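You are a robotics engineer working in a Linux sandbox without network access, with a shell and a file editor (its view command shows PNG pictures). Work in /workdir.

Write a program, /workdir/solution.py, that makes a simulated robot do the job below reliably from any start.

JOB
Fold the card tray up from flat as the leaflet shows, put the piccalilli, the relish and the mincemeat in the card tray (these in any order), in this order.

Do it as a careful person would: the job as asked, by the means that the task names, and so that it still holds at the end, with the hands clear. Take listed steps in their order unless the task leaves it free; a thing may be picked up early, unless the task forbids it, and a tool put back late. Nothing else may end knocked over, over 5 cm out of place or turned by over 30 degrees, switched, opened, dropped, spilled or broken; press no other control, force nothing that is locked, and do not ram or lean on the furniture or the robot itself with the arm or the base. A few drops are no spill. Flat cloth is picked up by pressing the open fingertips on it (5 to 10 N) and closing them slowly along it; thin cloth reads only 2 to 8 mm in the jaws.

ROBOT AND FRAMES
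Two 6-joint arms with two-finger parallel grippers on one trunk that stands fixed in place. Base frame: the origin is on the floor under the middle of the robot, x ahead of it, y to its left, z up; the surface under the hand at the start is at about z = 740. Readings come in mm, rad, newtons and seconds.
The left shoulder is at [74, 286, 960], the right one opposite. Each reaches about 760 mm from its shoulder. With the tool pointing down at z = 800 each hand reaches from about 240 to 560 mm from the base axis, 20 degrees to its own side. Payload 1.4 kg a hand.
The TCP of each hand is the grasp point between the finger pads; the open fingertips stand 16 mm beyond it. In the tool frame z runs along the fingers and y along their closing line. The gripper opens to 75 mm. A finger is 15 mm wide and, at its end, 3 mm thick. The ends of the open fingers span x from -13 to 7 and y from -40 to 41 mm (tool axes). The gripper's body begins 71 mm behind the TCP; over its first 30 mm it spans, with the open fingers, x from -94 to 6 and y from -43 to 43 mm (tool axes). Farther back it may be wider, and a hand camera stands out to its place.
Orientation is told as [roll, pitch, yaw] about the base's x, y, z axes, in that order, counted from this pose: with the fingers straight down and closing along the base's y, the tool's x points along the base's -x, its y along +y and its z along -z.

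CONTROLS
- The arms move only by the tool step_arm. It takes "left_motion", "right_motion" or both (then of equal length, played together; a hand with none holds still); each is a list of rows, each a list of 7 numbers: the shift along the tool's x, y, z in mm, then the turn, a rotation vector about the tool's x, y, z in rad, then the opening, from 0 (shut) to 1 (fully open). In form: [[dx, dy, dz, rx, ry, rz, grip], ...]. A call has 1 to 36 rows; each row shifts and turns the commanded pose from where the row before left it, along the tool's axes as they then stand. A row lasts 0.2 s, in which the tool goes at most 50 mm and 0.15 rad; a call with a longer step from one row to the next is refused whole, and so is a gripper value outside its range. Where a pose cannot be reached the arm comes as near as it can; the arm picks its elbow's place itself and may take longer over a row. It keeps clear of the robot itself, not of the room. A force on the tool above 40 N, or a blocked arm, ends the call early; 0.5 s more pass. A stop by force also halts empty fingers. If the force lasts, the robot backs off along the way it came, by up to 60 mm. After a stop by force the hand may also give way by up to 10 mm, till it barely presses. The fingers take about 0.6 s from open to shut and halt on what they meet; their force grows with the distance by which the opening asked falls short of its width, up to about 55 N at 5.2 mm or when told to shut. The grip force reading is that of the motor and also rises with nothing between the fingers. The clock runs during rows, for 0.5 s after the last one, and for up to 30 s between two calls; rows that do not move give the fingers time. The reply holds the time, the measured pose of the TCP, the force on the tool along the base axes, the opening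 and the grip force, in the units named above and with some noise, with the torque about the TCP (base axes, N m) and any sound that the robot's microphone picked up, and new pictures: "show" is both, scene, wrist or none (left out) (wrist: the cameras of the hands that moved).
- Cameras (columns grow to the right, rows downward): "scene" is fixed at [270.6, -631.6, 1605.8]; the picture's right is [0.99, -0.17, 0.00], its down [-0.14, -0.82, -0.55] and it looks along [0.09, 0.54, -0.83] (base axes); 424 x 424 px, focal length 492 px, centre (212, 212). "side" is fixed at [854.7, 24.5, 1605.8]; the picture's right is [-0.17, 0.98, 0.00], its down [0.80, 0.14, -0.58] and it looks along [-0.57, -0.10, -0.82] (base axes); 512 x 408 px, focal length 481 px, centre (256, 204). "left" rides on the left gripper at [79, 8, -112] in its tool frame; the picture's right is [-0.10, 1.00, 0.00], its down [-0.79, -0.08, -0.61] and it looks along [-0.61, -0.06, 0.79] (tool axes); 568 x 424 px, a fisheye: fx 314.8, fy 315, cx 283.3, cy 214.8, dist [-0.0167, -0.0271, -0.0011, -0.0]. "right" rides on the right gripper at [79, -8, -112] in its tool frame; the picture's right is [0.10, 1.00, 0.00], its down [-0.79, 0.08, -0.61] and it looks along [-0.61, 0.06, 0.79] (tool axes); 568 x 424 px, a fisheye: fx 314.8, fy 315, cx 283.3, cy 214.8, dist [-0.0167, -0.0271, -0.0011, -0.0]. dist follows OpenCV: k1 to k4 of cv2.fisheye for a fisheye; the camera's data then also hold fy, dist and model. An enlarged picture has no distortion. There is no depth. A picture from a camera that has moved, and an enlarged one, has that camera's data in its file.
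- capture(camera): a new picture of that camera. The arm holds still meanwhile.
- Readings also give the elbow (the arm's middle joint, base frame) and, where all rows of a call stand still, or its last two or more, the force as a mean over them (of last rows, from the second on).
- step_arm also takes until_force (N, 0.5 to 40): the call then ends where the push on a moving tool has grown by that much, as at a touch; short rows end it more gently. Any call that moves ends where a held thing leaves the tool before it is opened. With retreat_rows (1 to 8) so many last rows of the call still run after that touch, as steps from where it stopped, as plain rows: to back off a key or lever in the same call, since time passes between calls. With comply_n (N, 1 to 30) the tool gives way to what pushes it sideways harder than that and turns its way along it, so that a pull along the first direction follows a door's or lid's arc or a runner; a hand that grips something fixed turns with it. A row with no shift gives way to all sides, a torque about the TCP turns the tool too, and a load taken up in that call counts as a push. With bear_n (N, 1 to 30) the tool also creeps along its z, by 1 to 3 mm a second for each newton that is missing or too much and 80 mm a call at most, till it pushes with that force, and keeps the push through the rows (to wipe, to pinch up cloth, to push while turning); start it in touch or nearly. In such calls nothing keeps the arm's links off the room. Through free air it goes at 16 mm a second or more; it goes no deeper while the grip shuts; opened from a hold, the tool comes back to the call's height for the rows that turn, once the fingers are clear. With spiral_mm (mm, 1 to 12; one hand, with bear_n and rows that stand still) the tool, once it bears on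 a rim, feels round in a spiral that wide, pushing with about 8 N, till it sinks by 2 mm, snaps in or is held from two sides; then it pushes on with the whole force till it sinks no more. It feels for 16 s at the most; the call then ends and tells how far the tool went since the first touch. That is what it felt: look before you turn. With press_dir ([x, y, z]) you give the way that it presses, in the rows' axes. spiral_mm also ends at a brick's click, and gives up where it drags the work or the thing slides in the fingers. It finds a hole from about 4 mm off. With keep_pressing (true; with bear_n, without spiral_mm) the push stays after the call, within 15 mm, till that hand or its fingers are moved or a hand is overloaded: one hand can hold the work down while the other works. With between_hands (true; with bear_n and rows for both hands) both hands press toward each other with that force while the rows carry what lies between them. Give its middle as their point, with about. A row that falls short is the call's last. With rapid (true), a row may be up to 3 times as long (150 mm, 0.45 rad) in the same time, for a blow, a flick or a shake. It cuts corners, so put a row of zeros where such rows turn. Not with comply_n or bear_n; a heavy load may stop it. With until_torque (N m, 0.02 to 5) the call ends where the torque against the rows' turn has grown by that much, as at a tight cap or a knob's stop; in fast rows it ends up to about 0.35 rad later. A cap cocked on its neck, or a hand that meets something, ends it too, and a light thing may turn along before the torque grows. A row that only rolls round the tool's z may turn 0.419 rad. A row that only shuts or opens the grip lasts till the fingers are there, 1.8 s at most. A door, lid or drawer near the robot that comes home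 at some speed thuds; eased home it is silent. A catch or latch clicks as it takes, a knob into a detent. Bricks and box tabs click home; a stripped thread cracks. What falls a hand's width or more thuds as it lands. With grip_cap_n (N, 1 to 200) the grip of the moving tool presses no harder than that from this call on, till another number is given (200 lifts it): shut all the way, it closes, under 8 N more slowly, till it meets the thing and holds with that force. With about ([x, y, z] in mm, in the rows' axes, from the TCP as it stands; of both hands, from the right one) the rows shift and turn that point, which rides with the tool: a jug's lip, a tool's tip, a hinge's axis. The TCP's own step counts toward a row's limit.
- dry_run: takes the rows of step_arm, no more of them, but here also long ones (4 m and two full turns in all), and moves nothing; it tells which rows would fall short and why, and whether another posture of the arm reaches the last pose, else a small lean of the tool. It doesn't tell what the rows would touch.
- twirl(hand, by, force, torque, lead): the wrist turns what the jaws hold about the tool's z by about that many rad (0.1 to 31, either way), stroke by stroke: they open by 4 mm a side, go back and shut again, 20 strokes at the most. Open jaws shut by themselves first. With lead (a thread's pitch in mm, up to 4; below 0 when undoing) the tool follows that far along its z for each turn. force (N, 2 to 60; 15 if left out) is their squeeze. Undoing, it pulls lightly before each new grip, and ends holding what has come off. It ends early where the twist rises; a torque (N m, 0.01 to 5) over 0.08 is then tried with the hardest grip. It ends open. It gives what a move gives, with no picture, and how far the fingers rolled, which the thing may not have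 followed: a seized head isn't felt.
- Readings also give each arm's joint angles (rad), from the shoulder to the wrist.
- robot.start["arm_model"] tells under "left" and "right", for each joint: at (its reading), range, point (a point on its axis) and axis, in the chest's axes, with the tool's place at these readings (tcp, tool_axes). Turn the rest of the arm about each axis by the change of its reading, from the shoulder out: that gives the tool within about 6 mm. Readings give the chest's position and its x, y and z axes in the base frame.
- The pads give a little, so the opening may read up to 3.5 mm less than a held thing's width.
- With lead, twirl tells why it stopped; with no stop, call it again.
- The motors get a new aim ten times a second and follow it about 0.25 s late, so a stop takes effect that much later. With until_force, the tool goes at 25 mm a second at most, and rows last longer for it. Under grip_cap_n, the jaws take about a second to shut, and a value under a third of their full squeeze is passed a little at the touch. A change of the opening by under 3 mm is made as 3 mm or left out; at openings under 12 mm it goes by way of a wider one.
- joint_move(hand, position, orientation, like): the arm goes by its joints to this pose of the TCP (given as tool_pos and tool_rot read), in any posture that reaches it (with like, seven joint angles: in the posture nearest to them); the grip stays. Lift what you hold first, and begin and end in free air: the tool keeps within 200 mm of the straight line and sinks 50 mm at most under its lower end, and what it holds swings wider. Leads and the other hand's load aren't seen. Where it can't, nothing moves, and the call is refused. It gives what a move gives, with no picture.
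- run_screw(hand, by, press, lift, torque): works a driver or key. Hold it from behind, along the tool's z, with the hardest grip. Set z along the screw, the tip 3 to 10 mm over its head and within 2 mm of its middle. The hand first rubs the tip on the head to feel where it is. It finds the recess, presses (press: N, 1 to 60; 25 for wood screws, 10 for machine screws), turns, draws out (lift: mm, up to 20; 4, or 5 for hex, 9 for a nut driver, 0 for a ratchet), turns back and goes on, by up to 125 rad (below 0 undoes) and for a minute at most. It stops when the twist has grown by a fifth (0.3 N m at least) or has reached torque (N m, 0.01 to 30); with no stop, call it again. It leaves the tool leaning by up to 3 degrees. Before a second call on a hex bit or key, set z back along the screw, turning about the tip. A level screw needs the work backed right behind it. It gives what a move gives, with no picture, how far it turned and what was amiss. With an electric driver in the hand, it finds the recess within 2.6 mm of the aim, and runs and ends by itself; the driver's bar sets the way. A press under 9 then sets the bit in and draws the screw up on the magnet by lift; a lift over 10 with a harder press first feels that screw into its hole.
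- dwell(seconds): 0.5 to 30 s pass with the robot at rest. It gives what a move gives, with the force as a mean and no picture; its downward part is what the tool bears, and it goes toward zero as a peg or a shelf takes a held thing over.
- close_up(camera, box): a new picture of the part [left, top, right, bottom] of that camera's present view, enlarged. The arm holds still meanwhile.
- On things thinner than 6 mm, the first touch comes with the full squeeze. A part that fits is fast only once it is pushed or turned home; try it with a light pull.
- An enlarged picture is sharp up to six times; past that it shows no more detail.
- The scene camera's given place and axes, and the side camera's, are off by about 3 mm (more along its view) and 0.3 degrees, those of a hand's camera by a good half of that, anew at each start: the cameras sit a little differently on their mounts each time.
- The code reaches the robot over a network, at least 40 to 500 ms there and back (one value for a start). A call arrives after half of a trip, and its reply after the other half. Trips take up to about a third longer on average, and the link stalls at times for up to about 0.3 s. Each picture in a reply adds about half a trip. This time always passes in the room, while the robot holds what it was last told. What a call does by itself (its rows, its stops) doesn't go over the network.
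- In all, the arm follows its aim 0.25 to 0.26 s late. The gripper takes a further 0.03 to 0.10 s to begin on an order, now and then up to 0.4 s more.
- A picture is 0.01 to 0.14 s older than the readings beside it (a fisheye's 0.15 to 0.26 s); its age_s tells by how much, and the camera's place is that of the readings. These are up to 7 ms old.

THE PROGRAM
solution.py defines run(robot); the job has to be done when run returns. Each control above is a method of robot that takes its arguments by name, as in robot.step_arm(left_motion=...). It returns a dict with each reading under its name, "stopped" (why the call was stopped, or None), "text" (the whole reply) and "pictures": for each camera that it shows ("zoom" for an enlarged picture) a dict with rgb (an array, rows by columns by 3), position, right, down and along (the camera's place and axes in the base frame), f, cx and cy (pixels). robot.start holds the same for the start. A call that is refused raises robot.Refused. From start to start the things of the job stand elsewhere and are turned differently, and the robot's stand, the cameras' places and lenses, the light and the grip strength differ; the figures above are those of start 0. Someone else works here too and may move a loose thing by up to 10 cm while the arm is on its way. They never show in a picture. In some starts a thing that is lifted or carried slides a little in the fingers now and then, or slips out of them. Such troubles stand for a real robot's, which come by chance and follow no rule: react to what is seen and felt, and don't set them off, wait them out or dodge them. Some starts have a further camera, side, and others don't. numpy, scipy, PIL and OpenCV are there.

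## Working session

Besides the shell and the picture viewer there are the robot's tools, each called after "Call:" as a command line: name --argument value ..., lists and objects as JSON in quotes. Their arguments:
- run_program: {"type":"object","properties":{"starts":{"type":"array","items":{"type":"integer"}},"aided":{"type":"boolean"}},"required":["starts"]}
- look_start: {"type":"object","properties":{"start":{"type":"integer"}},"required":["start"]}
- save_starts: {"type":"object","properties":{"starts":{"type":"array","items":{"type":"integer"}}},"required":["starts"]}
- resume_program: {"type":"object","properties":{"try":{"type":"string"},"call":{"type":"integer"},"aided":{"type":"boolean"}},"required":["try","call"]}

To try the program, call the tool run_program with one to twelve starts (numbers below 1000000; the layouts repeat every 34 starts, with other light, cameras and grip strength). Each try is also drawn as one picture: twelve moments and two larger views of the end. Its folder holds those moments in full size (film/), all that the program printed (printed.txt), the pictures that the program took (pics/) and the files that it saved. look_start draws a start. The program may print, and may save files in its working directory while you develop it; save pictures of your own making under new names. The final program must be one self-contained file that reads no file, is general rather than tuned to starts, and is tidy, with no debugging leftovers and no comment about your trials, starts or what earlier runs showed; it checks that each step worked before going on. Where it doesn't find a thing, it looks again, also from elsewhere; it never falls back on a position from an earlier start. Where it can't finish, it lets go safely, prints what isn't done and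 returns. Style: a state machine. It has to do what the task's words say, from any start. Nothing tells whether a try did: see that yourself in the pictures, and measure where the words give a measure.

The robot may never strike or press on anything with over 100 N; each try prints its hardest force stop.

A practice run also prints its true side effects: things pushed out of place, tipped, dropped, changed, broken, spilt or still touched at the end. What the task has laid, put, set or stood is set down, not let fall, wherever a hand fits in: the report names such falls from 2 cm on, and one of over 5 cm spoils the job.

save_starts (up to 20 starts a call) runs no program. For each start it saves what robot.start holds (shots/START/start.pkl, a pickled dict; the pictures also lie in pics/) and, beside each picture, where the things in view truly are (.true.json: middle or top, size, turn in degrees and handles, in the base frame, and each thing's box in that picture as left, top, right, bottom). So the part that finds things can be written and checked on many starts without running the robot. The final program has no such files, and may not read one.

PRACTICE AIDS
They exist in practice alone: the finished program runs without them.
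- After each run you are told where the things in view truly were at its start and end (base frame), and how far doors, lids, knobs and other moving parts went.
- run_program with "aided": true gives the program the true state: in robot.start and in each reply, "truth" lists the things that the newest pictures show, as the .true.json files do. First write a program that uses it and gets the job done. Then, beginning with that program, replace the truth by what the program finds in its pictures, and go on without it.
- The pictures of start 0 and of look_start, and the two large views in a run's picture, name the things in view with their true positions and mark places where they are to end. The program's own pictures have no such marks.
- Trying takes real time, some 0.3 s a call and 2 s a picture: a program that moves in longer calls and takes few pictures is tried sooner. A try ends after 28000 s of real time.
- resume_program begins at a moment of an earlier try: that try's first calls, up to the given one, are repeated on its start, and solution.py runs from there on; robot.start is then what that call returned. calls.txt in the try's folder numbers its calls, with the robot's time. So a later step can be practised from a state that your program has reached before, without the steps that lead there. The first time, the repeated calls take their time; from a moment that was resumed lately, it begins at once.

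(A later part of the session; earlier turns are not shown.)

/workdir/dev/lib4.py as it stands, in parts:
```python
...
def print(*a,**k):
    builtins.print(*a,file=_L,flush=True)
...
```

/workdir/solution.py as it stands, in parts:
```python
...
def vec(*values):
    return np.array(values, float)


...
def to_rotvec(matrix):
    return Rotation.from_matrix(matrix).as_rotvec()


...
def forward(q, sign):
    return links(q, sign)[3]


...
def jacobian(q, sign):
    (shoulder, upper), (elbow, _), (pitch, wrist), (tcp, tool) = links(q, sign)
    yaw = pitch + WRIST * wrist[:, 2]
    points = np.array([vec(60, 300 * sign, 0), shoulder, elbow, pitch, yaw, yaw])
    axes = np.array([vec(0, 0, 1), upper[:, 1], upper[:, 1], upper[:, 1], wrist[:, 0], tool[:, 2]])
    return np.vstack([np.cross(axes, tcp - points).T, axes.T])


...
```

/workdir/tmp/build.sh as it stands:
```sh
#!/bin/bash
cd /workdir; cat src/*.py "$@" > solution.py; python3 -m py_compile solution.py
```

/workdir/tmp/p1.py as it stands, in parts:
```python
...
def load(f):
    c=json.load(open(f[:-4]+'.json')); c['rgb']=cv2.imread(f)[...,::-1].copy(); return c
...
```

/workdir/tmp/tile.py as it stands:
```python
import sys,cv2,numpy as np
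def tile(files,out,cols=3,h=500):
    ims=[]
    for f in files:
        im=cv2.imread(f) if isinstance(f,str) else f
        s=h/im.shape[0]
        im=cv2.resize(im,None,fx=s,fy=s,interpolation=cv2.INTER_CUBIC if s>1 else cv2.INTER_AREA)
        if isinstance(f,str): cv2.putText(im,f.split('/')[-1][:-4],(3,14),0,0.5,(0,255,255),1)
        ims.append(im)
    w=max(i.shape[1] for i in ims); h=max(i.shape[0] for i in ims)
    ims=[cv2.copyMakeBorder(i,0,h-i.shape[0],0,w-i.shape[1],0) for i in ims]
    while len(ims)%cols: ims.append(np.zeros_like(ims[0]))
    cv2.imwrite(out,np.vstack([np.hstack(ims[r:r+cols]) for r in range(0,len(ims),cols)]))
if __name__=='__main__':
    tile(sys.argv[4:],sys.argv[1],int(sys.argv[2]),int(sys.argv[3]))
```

```bash
cd /workdir; for f in k3 k4 k5 k6 k7 k9; do echo "#### $f"; cat dev/$f.py | cut -c1-260; done; cat dev/survey0.py; cat tmp/t2.py
```

```text
#### k3
END={1:'left',-1:'right'}
def shift(b): return np.round(b.T.T@(b.truth['card tray']['centre']-b.C)),b.truth['card tray']['yaw'],b.truth['card tray']['tilt']
def chain(b,e): return [ang(b,END[e]+' '+n) for n in('outer wall','wall top','inner wall')]
def tipof(c):
    t=np.cumsum(c); return A(113.3,0)+sum(l*A(*cs(a)) for l,a in zip((48,6.8,46.1),t))
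def cap(b,h='left'): b.note(b.robot.capture(camera=h))
def other(h): return 'left' if h=='right' else 'right'
def land(b,P,need=9):
    '''P {hand:(p,R,g,tip)} -> measured tip'''
    d={h:9 for h in P}; w=lambda h,dz,n:W(A(*P[h][0])+[0,0,dz],P[h][1],P[h][2],n,P[h][3])
    b.go(**{h:[w(h,35,1),w(h,10,2),w(h,-d[h],4),hold()] for h in P})
    for i in range(4):
        T=[h for h in P if -b.force(h)[2]<need]
        if not T: break
        for h in T: d[h]+=3
        b.go(**{h:[w(h,-d[h],2),hold(1)] for h in T})
    o={h:b.now(h,b.tip[h])[0] for h in P}; print('land',*[(h[0],o[h],d[h],round(b.force(h)[2])) for h in P]); return o
#### k4
def lean(e,th,lam=0): return rx(e*(th-90))@ry(lam)@R0
def hpose(e,th,lam=0,ov=27,c=(0,.5,.5),g=0,n=3,F=None,M=None,out=0):
    """pinch of the inner wall at total angle th"""
    t=np.cumsum(c)*th; p=A(113.3,1.5)+48*A(*cs(t[0]))+6.8*A(*cs(t[1]))+(46.1-ov+out)*A(*cs(th))
    return W(A(-(ov-out)*np.tan(np.radians(lam))*.5,e*p[0],p[1]),lean(e,th,lam),g,n,None,F,M)
def raise_end(b,e,H=11,top=125):
    b.frame(); h=END[e]; o=other(h); w=42; tip=A(1,e*w/2,16)
    def wk(u,z,ph,F=None,n=3): return W((0,e*u,z),rx(e*ph)@R0,w,n,tip,None if F is None else (0,e*F[0],F[1]))
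    def ho(z,F=None,n=3): return W((*p[:2],z),R0,0,n,None,F)
    L=land(b,{h:((0,e*221,0),rx(-6*e)@R0,w,tip),o:((0,-e*85,3),R0,0,TIP)}); p,q=L[o],L[h]; z0=q[2]
    b.go(**{h:[wk(e*q[1],z0,-6,(0,-6),2),wk(214,z0,-6,(-H,-6),5),hold()],o:[ho(p[2],(0,0,-20),2),ho(p[2],(0,e*H*.5,-20),5),hold()]},tag='push')
    du=e*b.now(h,tip)[0][1]-214.2
    if du<-12: raise SystemExit
    for z in (6,13,21,29,37,44):
        th=np.degrees(np.arcsin(min(.95,z/55))); u=tipof([0,th*.45,th*.55])[0]+du
        b.go(**{h:[wk(u,z0+z,min(th-7,20),(-H,2-H*np.tan(np.radians(min(th,35)))*.8)),hold(1)]})
    cap(b,h); c1=chain(b,e); print('z',z,c1,tipof(c1),b.now(h,tip)[0],b.force(h),*shift(b))
    b.go(**{h:[wk(180+du,z0+44,8,(-8,-4)),wk(172+du,z0+36,0,(-8,-5)),wk(170+du,z0+26,0,(-8,-5)),hold(1)]}); cap(b,h); c1=chain(b,e); print('low',c1,tipof(c1),b.now(h,tip)[0],b.force(h),*shift(b))
    def hp(*a,**k): w=hpose(e,*a,**k); w.p[1]+=e*du; return w
    b.go(**{h:[hp(90,n=6,F=(0,0,-6),M=(e*260,0,0)),hold(3)],o:[ho(p[2],(0,0,-12),6)]},tag='pinch'); cap(b,h); print('pinch',chain(b,e),*shift(b))
    b.go(**{o:[ho(p[2],None,2),ho(60),W((0,-e*200,150))]})
    b.go(**{h:[hp(top,n=6,F=(0,0,-10),M=(e*400,0,0)),hold(2)]},tag='over'); cap(b,h); print('over',chain(b,e),*shift(b))
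    b.go(**{h:[hp(62,n=8),hold(1),hp(62,g=40),hold(2),hp(62,g=40,out=60)]}); cap(b,h); print('rel',chain(b,e),*shift(b))
#### k5
YAW={'right':rz(90)@R0,'left':rz(-90)@R0}
def walls(b): return [ang(b,NAME[s]) for s in(1,-1)]
def wpose(h,s,a,hinge=None,Y=0,g=0,n=3,ov=30,F=None,M=0,xl=20,side=0):
    """pinch of long wall s at world angle a"""
    x,z=hinge or (s*56,1.5); c,sn=cs(a); r=48.5-ov
    return W((x+s*(r*c+side*sn),Y+SIDE[h]*(r-18.5)*np.tan(np.radians(xl)),z+r*sn-side*c),ry(s*(90-a))@rx(-SIDE[h]*xl)@YAW[h],g,n,None,F,(0,-s*M,0))
def roll_up(b,N=10,h='left'):
    b.frame(); o=other(h); w=42; tip=A(1,-SIDE[h]*w/2,16); RH=ry(5)@rx(-20*SIDE[o])@YAW[o]; ht=A(7,0,16)
    def wk(x,z,ph,F=None,n=3): return W((x,0,z),ry(ph)@YAW[h],w,n,tip,None if F is None else (F[0],0,F[1]))
    def ho(z,F=None,n=3): return W((*p[:2],z),RH,0,n,ht,F)
    L=land(b,{h:((-113,0,0),ry(-6)@YAW[h],w,tip),o:((84,0,3),RH,0,ht)}); p,q=L[o],L[h]; z0=q[2]
    b.go(**{h:[wk(q[0],z0,-6,(0,-6),2),wk(-105,z0,-6,(N*.8,-6),5),hold()],o:[ho(p[2],(0,0,-21),2),ho(p[2],(-N*.5,0,-21),5),hold()]},tag='push')
    dx=b.now(h,tip)[0][0]+105
    if dx>12: raise SystemExit
    def arc(th,n=3,k=1):
        c,s=cs(th); n_=N*k*.85; t=min(2.2,th/15*2.2)*k
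        return wk(56.5-161.5*c+dx,z0+161.5*s,np.interp(th,[0,20],[-6,0]),(n_*c+t*s,-n_*s+t*c),n)
    for ths in((2,5,10),(15,21,27),(35,44)):
        b.go(**{h:[arc(t) for t in ths]+[hold(1)]}); cap(b,h); a=walls(b); print('th',ths[-1],a,b.now(h,tip)[0],b.force(h),*shift(b))
        if a[0]<ths[-1]*.4-2: raise SystemExit
    b.go(**{h:[arc(32,k=.6),arc(20,k=.2),wk(-125+dx,55,0),hold(1)]}); cap(b,h); print('rel',walls(b),*shift(b))
    hinge=lambda t:(56.5+dx-113*cs(t)[0],1.5+113*cs(t)[1])
    b.go(**{h:[wpose(h,-1,48,hinge(15),g=75,ov=-10,side=12),wpose(h,-1,48,hinge(15),g=75,side=12),wpose(h,-1,48,hinge(17),n=6),hold(2)]},tag='pinch'); cap(b,h); print('pinch',walls(b),*shift(b))
    b.go(**{h:[wpose(h,-1,a,hinge(t),F=(2.5*cs(t)[1],0,0)) for t,a in((30,52),(45,60),(60,68),(78,78))]+[hold(2)]},tag='roll'); cap(b,h); print('roll',walls(b),*shift(b)); b.zoom()
    b.go(**{h:[wpose(h,-1,a,hinge(t)) for t,a in((60,70),(42,62))]})
    b.go(**{o:[ho(p[2],None,2),W(p+[10,-10,40]),W(p+[20,-150,110])]})
    b.go(**{h:[wpose(h,-1,a,hinge(t),M=250) for t,a in((28,70),(14,85))]+[wpose(h,-1,105,hinge(0),M=300,F=(0,0,-4)),hold(1)]},tag='lay'); cap(b,h); print('lay',walls(b),*shift(b))
    b.go(**{h:[wpose(h,-1,65,hinge(0),n=6),wpose(h,-1,65,hinge(0),g=45),hold(2),wpose(h,-1,65,hinge(0),g=45,ov=-30),W((-80,200,140),YAW[h])]}); cap(b,h); print('rel',walls(b),*shift(b))
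def overbend(b,s,top,h='right',dx=0):
    b.frame(); a=ang(b,NAME[s]); a1=max(a,72 if s>0 else 55); sd=40*np.sin(np.radians(a1-a))*.6
    b.go(**{h:[wpose(h,s,a1,g=55,ov=-50,side=sd),wpose(h,s,a1,g=55,ov=0,side=sd),wpose(h,s,a1,g=55,ov=32,side=sd),wpose(h,s,a1,n=6,ov=32),hold(2)]},tag='pinch'); cap(b,h); print('pinch',walls(b),*shift(b))
    b.go(**{h:[wpose(h,s,x,(s*56+dx,1.5),M=300,F=(0,0,-4),n=4) for x in(100,top)]+[hold(5)]},tag='over'); cap(b,h); print('over',walls(b),*shift(b)); b.zoom()
    b.go(**{h:[wpose(h,s,x,n=4) for x in(110,85)]+[wpose(h,s,85,g=45),hold(2),wpose(h,s,85,g=45,ov=-40)]}); cap(b,h); print('rel',walls(b),*shift(b))
#### k6
def raise_end(b,e,H=11,top=125):
    b.frame(); h=END[e]; o=other(h); w=42; tip=A(1,e*w/2,16)
    def wk(u,z,ph,F=None,n=3): return W((0,e*u,z),rx(e*ph)@R0,w,n,tip,None if F is None else (0,e*F[0],F[1]))
    def ho(z,F=None,n=3): return W((*p[:2],z),R0,0,n,None,F)
    b.go(**{h:[W((0,e*200,110),R0,w)],o:[W((0,-e*95,110),R0,0)]})
    L=land(b,{h:((0,e*221,0),rx(-6*e)@R0,w,tip),o:((0,-e*95,3),R0,0,TIP)}); p,q=L[o],L[h]; z0=q[2]
    b.go(**{h:[wk(e*q[1],z0,-6,(0,-6),2),wk(214,z0,-6,(-H,-6),5),hold()],o:[ho(p[2],(0,0,-20),2),ho(p[2],(0,e*H*.5,-20),5),hold()]})
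    du=e*b.now(h,tip)[0][1]-214.2
    if du<-12: print('missed',du); raise SystemExit
    def arc(th,n=2,k=1):
        c,s=cs(th); N=k*np.interp(th,[25,60],[H,7]); T=k*np.interp(th,[0,15,60],[1,1.5,2]); r=np.interp(th,[15,50],[50,46])
        return wk(214.2-r+r*c+du,z0+r*s,np.interp(th,[0,20,70],[-6,8,0]),(-N*c-T*s,-N*s+T*c),n)
    b.go(**{h:[arc(t,3) for t in(7,15,25,35,45)]+[arc(t) for t in(60,75,90,105,top)]+[hold(2)]}); cap(b,h); print('top',du,chain(b,e),b.now(h,tip)[0],b.force(h),*shift(b))
    b.go(**{h:[arc(105,k=.5),arc(85,k=0),wk(175+du,75,0),wk(200,110,0)],o:[hold(6),ho(p[2],None,2),ho(60),W((0,-e*200,130))]}); cap(b,h); print('rel',chain(b,e),*shift(b))
def lean(e,th,lam=0): return rx(e*(th-90))@ry(lam)@R0
def raise_wall(b,s,e=1):
    b.frame(); h=END[e]; o=other(h); c=chain(b,e); th=sum(c); t=np.cumsum(c); H=A(113.3,1.5)+48*A(*cs(t[0]))+6.8*A(*cs(t[1]))
    rho,lam,aw,top=(-58,0,80,142) if s>0 else (28,-32,48,135)
    piv=A(-s*105,0,0)
    def hp(ov=30,g=0,r=0,n=3,th=th):
        p=H+(46.1-ov)*A(*cs(th)); P=A((30-ov)*np.tan(np.radians(lam)),e*p[0],p[1])
        return W(piv+ry(r)@(P-piv)+[0,0,2*(r!=0)],ry(r)@lean(e,th,lam),g,n)
    b.go(**{h:[hp(-40,36),hp(0,36),hp(30,36),hp(n=4),hold(2)]},tag='handle'); cap(b,h); print('handle',chain(b,e),*shift(b))
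    hinge=lambda r:(-s*105+s*161.5*cs(abs(r))[0],1.5+161.5*cs(abs(r))[1]); Y=-e*15
    sd=30*np.sin(np.radians(aw-abs(rho)))
    wp=lambda *a,**k:wpose(o,s,*a,Y=Y,**k)
    b.go(**{h:[hp(r=rho*k/4) for k in(1,2,3,4)]+[hold(1)]},tag='roll')
    b.go(**{o:[wp(aw,hinge(rho),ov=-35,g=70,side=sd)]}); b.zoom(at=(0,0,60)); print('roll',chain(b,e),walls(b),*shift(b),'want',piv+ry(rho)@(A(0,0,1.5)-piv))
    b.go(**{o:[wp(aw,hinge(rho),g=70,side=sd),wp(aw,hinge(rho),n=6),hold(2)]},tag='pinch'); cap(b,h); print('pinch',walls(b),*shift(b))
    b.go(**{h:[hp(g=36,r=rho),hold(1),hp(-30,36,r=rho),W((0,e*260,170),R0)]})
    b.go(**{o:[wp(aw+(95-aw)*k/4,hinge(rho*(1-k/4)),M=50*k) for k in(1,2,3,4)]+[wp(a,(s*56-(s<0)*15,1.5),M=220,F=(0,0,-4),n=4) for a in(115,top)]+[hold(5)]},tag='over'); cap(b,h); print('over',walls(b),*shift(b)); b.zoom()
    b.go(**{o:[wp(x,n=4) for x in(110,82)]+[wp(82,g=45),hold(2),wp(82,g=45,ov=-40),W((0,-e*200,150),YAW[o])]}); cap(b,h); print('rel',walls(b),chain(b,e),*shift(b))
#### k7
def ears(b): return [ang(b,END[e]+' '+NAME[s].split()[0]+' ear') for e in(1,-1) for s in(1,-1)]
def earpose(s,e,a,aw,g=0,n=3,up=0,ar=None,r=36,hgt=24,ah=None):
    Y=A(0,e,0); N=lambda w:A(s*cs(w)[0],0,cs(w)[1]); D=lambda a,w:Y*cs(a)[0]+A(-s*cs(w)[1],0,cs(w)[0])*cs(a)[1]
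    ah=ah or aw; x=s*D(a if ar is None else ar,ah); z=-N(ah)
    return W(A(s*56.5,e*110,1.5)+r*D(a,aw)+hgt*N(aw)-up*z,np.c_[x,np.cross(z,x),z],g,n)
def fold_ears(b,e,top=155):
    b.frame(); h=END[e]; o=other(h)
    b.go(**{h:[W((0,e*200,130),R0,40)],o:[W((-10,-e*150,130),R0,0)]})
    p=land(b,{o:((-10,-e*143,3),R0,0,TIP)})[o]; b.go(**{o:[W(p,R0,0,2,None,(0,0,-14))]})
    for s in(1,-1):
        aw=ang(b,NAME[s]); ah=86 if s>0 else 82; P=lambda a,**k:earpose(s,e,a,**{'aw':ah,**k})
        b.go(**{h:[P(4,aw=aw,ah=ah,ar=28,g=40,up=60),P(4,aw=aw,ah=ah,ar=28,g=40),P(28,n=5),hold(2)]},tag='pinch'); cap(b,h); print('pinch',ears(b),walls(b),*shift(b))
        b.go(**{h:[P(a,n=2) for a in np.linspace(28,top,9)[1:]]+[hold(3)]},tag='top'); cap(b,h); print('top',ears(b),walls(b),*shift(b))
        b.go(**{h:[P(a,n=2) for a in(130,115,100,85)]+[P(85,g=24),hold(1),P(85,g=24,up=60)]}); cap(b,h); print('rel',ears(b),walls(b),*shift(b))
    b.go(**{h:[W((0,e*200,140),R0)],o:[W(p,n=2),W(p+[0,0,90]),W((0,-e*200,140))]}); cap(b,h); print('done',ears(b),walls(b),*shift(b))
#### k9
def st(b,e,t,h='left'): cap(b,h); print(t,chain(b,e),ears(b)[:2] if e>0 else ears(b)[2:],walls(b),shift(b)[0])
def lift_outer(b,e,zt=51):
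    b.frame(); h=END[e]; o=other(h); c=chain(b,e); th0=max(sum(c),58); RH=rx(18*e)@R0
    def hp(a,th,g=0,ov=30,n=3,F=None):
        p=A(113.3,1.5)+54.8*A(*cs(a))+(46.1-ov)*A(*cs(th)); return W((0,e*p[0],p[1]),lean(e,th),g,n,None,F)
    def tp(a,th,g=0,n=3,N=0,up=0):
        p=A(113.3,1.5)+48*A(*cs(a))+(2.5+up)*A(*cs(th)); return W((0,e*p[0],p[1]),lean(e,th),g,n,None,(0,e*N*cs(a)[1],-N*cs(a)[0]) if N else None)
    b.go(**{h:[W((0,e*230,130),R0,36)],o:[W((-10,-e*80,130),RH,0)]})
    p=land(b,{o:((-10,-e*45,3),RH,0,TIP)})[o]; b.go(**{o:[W(p,RH,0,2,None,(0,0,-20))],h:[hp(0,th0,36,-30),hp(0,th0,36),hp(0,th0,n=4),hold(2)]})
    b.go(**{h:[hp(a,th,F=(0,-e*2.5*cs(a)[1],2.5*cs(a)[0])) for a,th in((10,th0+10),(25,85),(45,95),(65,95),(80,92),(88,88))]+[hold(2)]},tag='lift'); st(b,e,'lift')
    F=(0,-e*1.5,0)
    z=zt-3; b.go(**{h:[hp(88,88,9,F=F,n=1),hold(2),W((0,e*114.5,z),lean(e,88),9,5,None,F),hold(1)]},tag='slide')
    for i in range(3):
        d=b.now(h)[0][2]-zt
        if d<.7: break
        z-=d; b.go(**{h:[W((0,e*114.5,z),lean(e,88),9,2,None,F),hold(1)]},tag='slide')
    st(b,e,'slide')
    b.go(**{h:[W((0,e*114.5,zt),lean(e,88),9,1,None,F),hold(1,0),hold(2)]},tag='deep'); st(b,e,'deep')
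    for L in(((75,95),(60,100)),((45,105),(30,108),(18,110))):
        b.go(**{h:[tp(a,th,N=5) for a,th in L]+[hold(2)]},tag='crease'); st(b,e,'crease')
    b.zoom(at=(0,e*130,30),half=120)
    b.go(**{h:[tp(40,110),tp(60,110,N=-2),tp(50,105),tp(50,105,40),hold(1),tp(50,105,40,up=70)]}); st(b,e,'rel')
def roll_end(b,e):
    h=END[e]; o=other(h)
    def ip(u,z,L,w,F=None,n=3): return W((0,e*u,z),rx(-e*L)@R0,w,n,A(0,-e*w/2,16),None if F is None else (0,e*F[0],F[1]))
    b.go(**{h:[ip(190,125,30,50),ip(190,62,30,50),ip(150,70,30,50,(-1.5,0)),ip(115,76,30,50,(-2,0)),ip(95,72,30,50,(-2,-1)),hold(1)]},tag='push'); st(b,e,'push')
    b.go(**{h:[ip(84,62,32,46,(-1,-2.5)),ip(82,51,30,43,(0,-3)),hold(1)]},tag='over'); st(b,e,'over')
    for u,z,L,w,F in((84,40,20,37,(1,-3)),(90,30,12,29,(1,-3)),(97,23,6,20,(1,-2)),(103,19,2,13,(0,-2))):
        r=b.go(**{h:[ip(u,z,L,w,F),hold(1)]},tag='down'); st(b,e,'down')
    r=b.go(**{h:[W((0,e*110,18),R0,0,4),hold(3)]},tag='sq'); st(b,e,'sq'); b.zoom(at=(0,e*110,30),half=120)
    b.go(**{h:[W((0,e*110,18),R0,30,4),hold(1),W((0,e*110,90),R0,30,4)]}); st(b,e,'rel')
SURVEY = [((330, 160, 200), 0, 8), ((340, 400, 200), 0, 8), ((400, 330, 190), -90, 0), ((400, 170, 170), -60, 0), ((330,200,180),30,20)]
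def survey_way(sign, at, heading, lean):
    return Way((at[0], sign * at[1], at[2]), rot_y(-lean) @ rot_z(sign * heading) @ DOWN, FULL)
import pickle
def run(robot):
    arms=Arms(robot); out=[]; truth={}; chk=[]
    for x in robot.start.get('truth') or []: truth[x['name']]=x
    for pose in SURVEY:
        arms.move({s:[survey_way(s,*pose),wait(2)] for s in SIGNS})
        for s in SIGNS:
            r=robot.capture(camera=HANDS[s]); out.append((s,arms.joints(s),r['pictures'][HANDS[s]]))
            for x in r.get('truth') or []: truth[x['name']]=x
            chk.append((arms.joints(s),arms.motor_torques(s),inverse(*arms.aim[s].command,s)[0]))
    pickle.dump((truth,out,chk),open('survey.pkl','wb'))
import sys,pickle,glob,time; sys.path[:0]=['/workdir','/workdir/tmp']
from solution import *
from tile import tile
np.set_printoptions(precision=1,suppress=True,linewidth=170)
ims=[]
for f in sorted(glob.glob('/workdir/runs/074*/survey.pkl')):
    truth,out,chk=pickle.load(open(f,'rb')); cal={s:Calibration(s) for s in SIGNS}; t0=time.time()
    views=[View(p,q,cal[s]) for s,q,p in out]; frame,S=find_blank(views); t1=time.time()
    [frame]=calibrate(cal,[(frame,S)]); S=[x for x in (sight_blank(v,frame) for v in views) if x]; [frame]=calibrate(cal,[(frame,S)]); t2=time.time()
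    T=truth['card tray']; tf=Frame(*T['centre'][:2],T['yaw']%180-90)
    e=[]
    for s in S:
        p,a=s.view.camera(); e.append(norm(p+250*a[:,2]-frame.to_base(s.place+250*s.axes[:,2])))
    jars=find_jars(views,np.arange(170,780,1.5),np.arange(-620,620,1.5)); t3=time.time()
    J=np.array([truth[n]['centre'] for n in('piccalilli','relish','mincemeat')])
    print(f.split('/')[3],[sum(s.view.calibration.sign==k for s in S) for k in SIGNS],frame.origin[:2]-tf.origin[:2],round(frame.yaw-tf.yaw,1),'res',np.array(e),'J4',[round(np.degrees(cal[s].values[3]),1) for s in SIGNS])
    print('   jars',[(round(min(norm(tf.from_base(J)[:,:2]-frame.from_base([*p,740])[:2])),1),round(w,1)) for p,w in jars[:5]],'t',np.diff([t0,t1,t2,t3]))
    room=Room(views,frame,[p for p,w in jars[:3]])
    g=table_grid(room.XS,room.YS,0); o=np.zeros(g.shape,np.float32)
    for (s,q,p),v in zip(out,views):
        im=np.stack([sample(p['rgb'][...,k],v.project(g)) for k in(2,1,0)],-1); o=np.where((im.sum(2)>o.sum(2))[...,None],im,o)
    o=o.astype(np.uint8); o[abs(room.inset)<5]=(255,0,0); o[(room.gap>0)&(room.gap<5)]=(0,0,255); ims.append(np.ascontiguousarray(o[::-1,::-1]))
    d=np.array([np.degrees(q+t/SERVO_STIFFNESS-c) for q,t,c in chk]); d0=np.array([np.degrees(q-c) for q,t,c in chk])
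print(np.round(10*d.std(0),2),np.round(10*d0.std(0),2))
tile(ims,'/workdir/tmp/a.png',3,280)
```

```bash
cd /workdir; tmp/build.sh; cat > tmp/t3.py <<'E'
import sys,pickle,glob; sys.path[:0]=['/workdir','/workdir/tmp']
from solution import *
np.set_printoptions(precision=2,suppress=True,linewidth=170)
q=vec(.3,.4,1.3,1.2,.4,.5); J=jacobian(q,1); p,R=forward(q,1)
N=np.zeros((6,6))
for i in range(6):
    p1,R1=forward(q+1e-6*np.eye(6)[i],1); N[:,i]=np.r_[p1-p,to_rotvec(R1@R.T)]/1e-6
print(abs(N-J).max())
for f in sorted(glob.glob('/workdir/runs/074*/survey.pkl'))[:3]:
    truth,out,chk=pickle.load(open(f,'rb')); print(f)
    for q,t,c in chk: print(t/1000,np.degrees(q-c))
E
python3 tmp/t3.py; python3 tmp/t2.py
```

```text
0.00019395160472868156
/workdir/runs/074_start11/survey.pkl
[-0.12  0.16  0.72  0.52  0.01  0.  ] [0.01 0.12 0.09 0.01 0.27 0.22]
[ 0.03  0.15  1.25  1.01  0.05 -0.12] [ 0.05  0.27 -0.41  0.64 -0.35  0.14]
[-0.23 -0.37 -1.22 -0.79  0.14  0.03] [ 0.08 -0.25  0.33 -0.41 -0.36 -0.33]
[ 0.24 -0.3  -1.65 -1.23 -0.13 -0.09] [ 0.16  0.27 -0.17 -0.2   0.43  0.28]
[-0.44 -0.48 -1.31 -0.85  0.02  0.19] [ 0.14 -0.11  0.2  -0.23  0.4  -0.02]
[-0.19  0.43  0.84  0.48  0.09  0.01] [-0.07 -0.21  0.26 -0.35 -0.27  0.04]
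[-0.22  0.23  0.32  0.15  0.09 -0.04] [ 0.05  0.1   0.1  -0.36  0.26  0.27]
[ 0.03 -0.66 -1.84 -1.35  0.14 -0.2 ] [ 0.01  0.09 -0.32 -0.   -0.17 -0.5 ]
[ 0.03  0.42  1.33  0.81 -0.07  0.07] [ 0.29  0.1  -0.01  0.21  0.55  0.81]
[-0.43  0.23  1.13  0.77  0.28 -0.09] [-0.35  0.24 -0.2   0.52 -0.71 -0.85]
/workdir/runs/074_start16/survey.pkl
[-0.18  0.45  0.53  0.12  0.03  0.03] [ 0.02 -0.13  0.2   0.13  0.07 -0.17]
[ 0.27 -0.13 -0.15 -0.05 -0.13  0.08] [ 0.03  0.27 -0.05  0.27 -0.13 -0.11]
[-0.04 -0.36 -1.4  -0.93  0.03  0.08] [ 0.02 -0.36  0.58 -0.46 -0.48 -0.16]
[-0.09 -0.14 -0.97 -0.77  0.04 -0.1 ] [ 0.11 -0.01 -0.09 -0.15  0.52  0.41]
[-0.45 -0.45 -1.62 -1.15  0.01  0.25] [ 0.16  0.01 -0.01 -0.01  0.23 -0.23]
[0.02 0.17 0.42 0.29 0.02 0.03] [-0.09 -0.08  0.17 -0.21 -0.28  0.19]
[ 0.12  0.1  -0.03 -0.07 -0.06 -0.04] [ 0.12 -0.23  0.2  -0.11  0.1   0.51]
[ 0.14  0.13 -0.45 -0.52 -0.06 -0.03] [ 0.02 -0.6   0.86 -0.62  0.02 -0.37]
[ 0.26  0.11  0.82  0.69 -0.17  0.08] [ 0.14  0.34 -0.14  0.12  0.38  0.18]
[ 0.05  0.29  1.1   0.74  0.01 -0.07] [-0.25  0.08  0.02  0.2  -0.5  -0.66]
/workdir/runs/074_start19/survey.pkl
[-0.08  0.38  1.23  0.83 -0.02  0.11] [-0.11  0.3  -0.11  0.08  0.2  -0.41]
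[-0.04  0.52  1.45  0.91  0.06 -0.09] [ 0.04 -0.1   0.29 -0.07  0.04  0.61]
[ 0.03 -0.42 -1.44 -0.95 -0.    0.09] [ 0.15 -0.11  0.18 -0.19 -0.28 -0.14]
[ 0.06 -0.36 -1.7  -1.23 -0.03 -0.1 ] [ 0.1  -0.17  0.15 -0.22  0.27  0.28]
[-0.29 -0.35 -0.94 -0.62  0.    0.12] [ 0.18 -0.09  0.14 -0.29  0.39 -0.21]
[ 0.14 -0.48 -1.48 -1.01  0.13 -0.24] [ 0.02 -0.19  0.29 -0.1  -0.17  0.41]
[ 0.07  0.45  1.03  0.67  0.02 -0.11] [ 0.32  0.38 -0.29 -0.03  0.09  0.42]
[ 0.37 -0.29 -1.07 -0.85 -0.09 -0.04] [ 0.06  0.34 -0.23 -0.06 -0.25 -0.33]
[-0.02  0.26  1.25  0.9  -0.02  0.1 ] [ 0.02  0.21 -0.12  0.3   0.38  0.16]
[-0.1   0.38  1.34  0.83  0.07 -0.07] [-0.12 -0.01  0.17  0.05 -0.14 -0.49]
074_start11 [5, 5] [-4.3 -1.6] -0.9 res [1.7 1.2 3.2 4.8 1.6 8.2 0.4 1.7 1.4 1.3] J4 [np.float64(-0.3), np.float64(3.4)]
   jars [(np.float64(2.0), np.float64(4.3)), (np.float64(3.4), np.float64(3.6)), (np.float64(2.7), np.float64(2.8)), (np.float64(55.5), np.float64(0.2))] t [1.4 1.8 1. ]
074_start16 [5, 5] [ 0.7 -4.8] -0.1 res [0.6 1.6 3.3 0.3 0.7 1.1 0.5 1.3 1.2 1.3] J4 [np.float64(-5.1), np.float64(5.2)]
   jars [(np.float64(2.6), np.float64(3.5)), (np.float64(5.8), np.float64(2.8)), (np.float64(4.6), np.float64(2.7)), (np.float64(64.8), np.float64(0.2))] t [1.3 1.8 1.2]
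074_start19 [5, 5] [0.6 3.5] -0.2 res [1.5 2.1 2.9 3.7 3.2 3.3 0.9 0.7 1.1 2. ] J4 [np.float64(-0.4), np.float64(1.0)]
   jars [(np.float64(4.6), np.float64(3.6)), (np.float64(2.8), np.float64(2.2)), (np.float64(1.9), np.float64(1.8))] t [1.4 2.  1. ]
074_start21 [5, 5] [ 4.6 -3. ] -0.2 res [ 2.   0.7  3.6 11.4  1.1  3.6  1.4  1.2  1.   1.7] J4 [np.float64(1.1), np.float64(-2.3)]
   jars [(np.float64(0.4), np.float64(6.4)), (np.float64(2.2), np.float64(3.5)), (np.float64(1.4), np.float64(3.2)), (np.float64(295.3), np.float64(0.2)), (np.float64(414.7), np.float64(0.2))] t [1.3 1.9 1.1]
074_start26 [5, 5] [ 9.7 -1.6] -0.0 res [0.7 0.8 1.3 6.6 0.7 1.1 1.4 0.6 0.9 5.7] J4 [np.float64(-1.0), np.float64(-2.8)]
   jars [(np.float64(1.9), np.float64(7.0)), (np.float64(2.1), np.float64(3.3)), (np.float64(0.4), np.float64(2.4)), (np.float64(81.6), np.float64(0.5)), (np.float64(81.5), np.float64(0.4))] t [1.1 1.8 1.2]
074_start30 [5, 5] [11.6 -2.5] 0.2 res [0.3 0.8 2.3 2.4 0.3 3.5 0.9 0.2 1.1 2.4] J4 [np.float64(-1.8), np.float64(-3.1)]
   jars [(np.float64(1.2), np.float64(6.5)), (np.float64(2.1), np.float64(3.1)), (np.float64(2.6), np.float64(3.1)), (np.float64(267.8), np.float64(0.2)), (np.float64(81.6), np.float64(0.2))] t [1.4 1.8 1. ]
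074_start33 [5, 4] [-10.2  -0.3] -0.3 res [2.  1.1 2.  0.5 1.5 0.8 1.7 1.1 1.6] J4 [np.float64(2.0), np.float64(3.4)]
   jars [(np.float64(3.9), np.float64(3.4)), (np.float64(2.0), np.float64(2.8)), (np.float64(4.1), np.float64(2.0)), (np.float64(345.5), np.float64(0.1))] t [1.2 1.6 1. ]
074_start5 [5, 5] [12.  -1.9] -0.3 res [2.  1.3 2.5 1.7 1.  3.6 0.5 0.9 1.7 1.4] J4 [np.float64(-1.7), np.float64(-3.1)]
   jars [(np.float64(2.5), np.float64(3.7)), (np.float64(0.8), np.float64(3.0)), (np.float64(3.2), np.float64(2.2)), (np.float64(116.9), np.float64(0.2))] t [1.3 1.9 1.2]
[ 1.5  2.8  2.9 49.5  5.1  9.2] [1.5 2.4 3.5 3.5 3.4 3. ]
```

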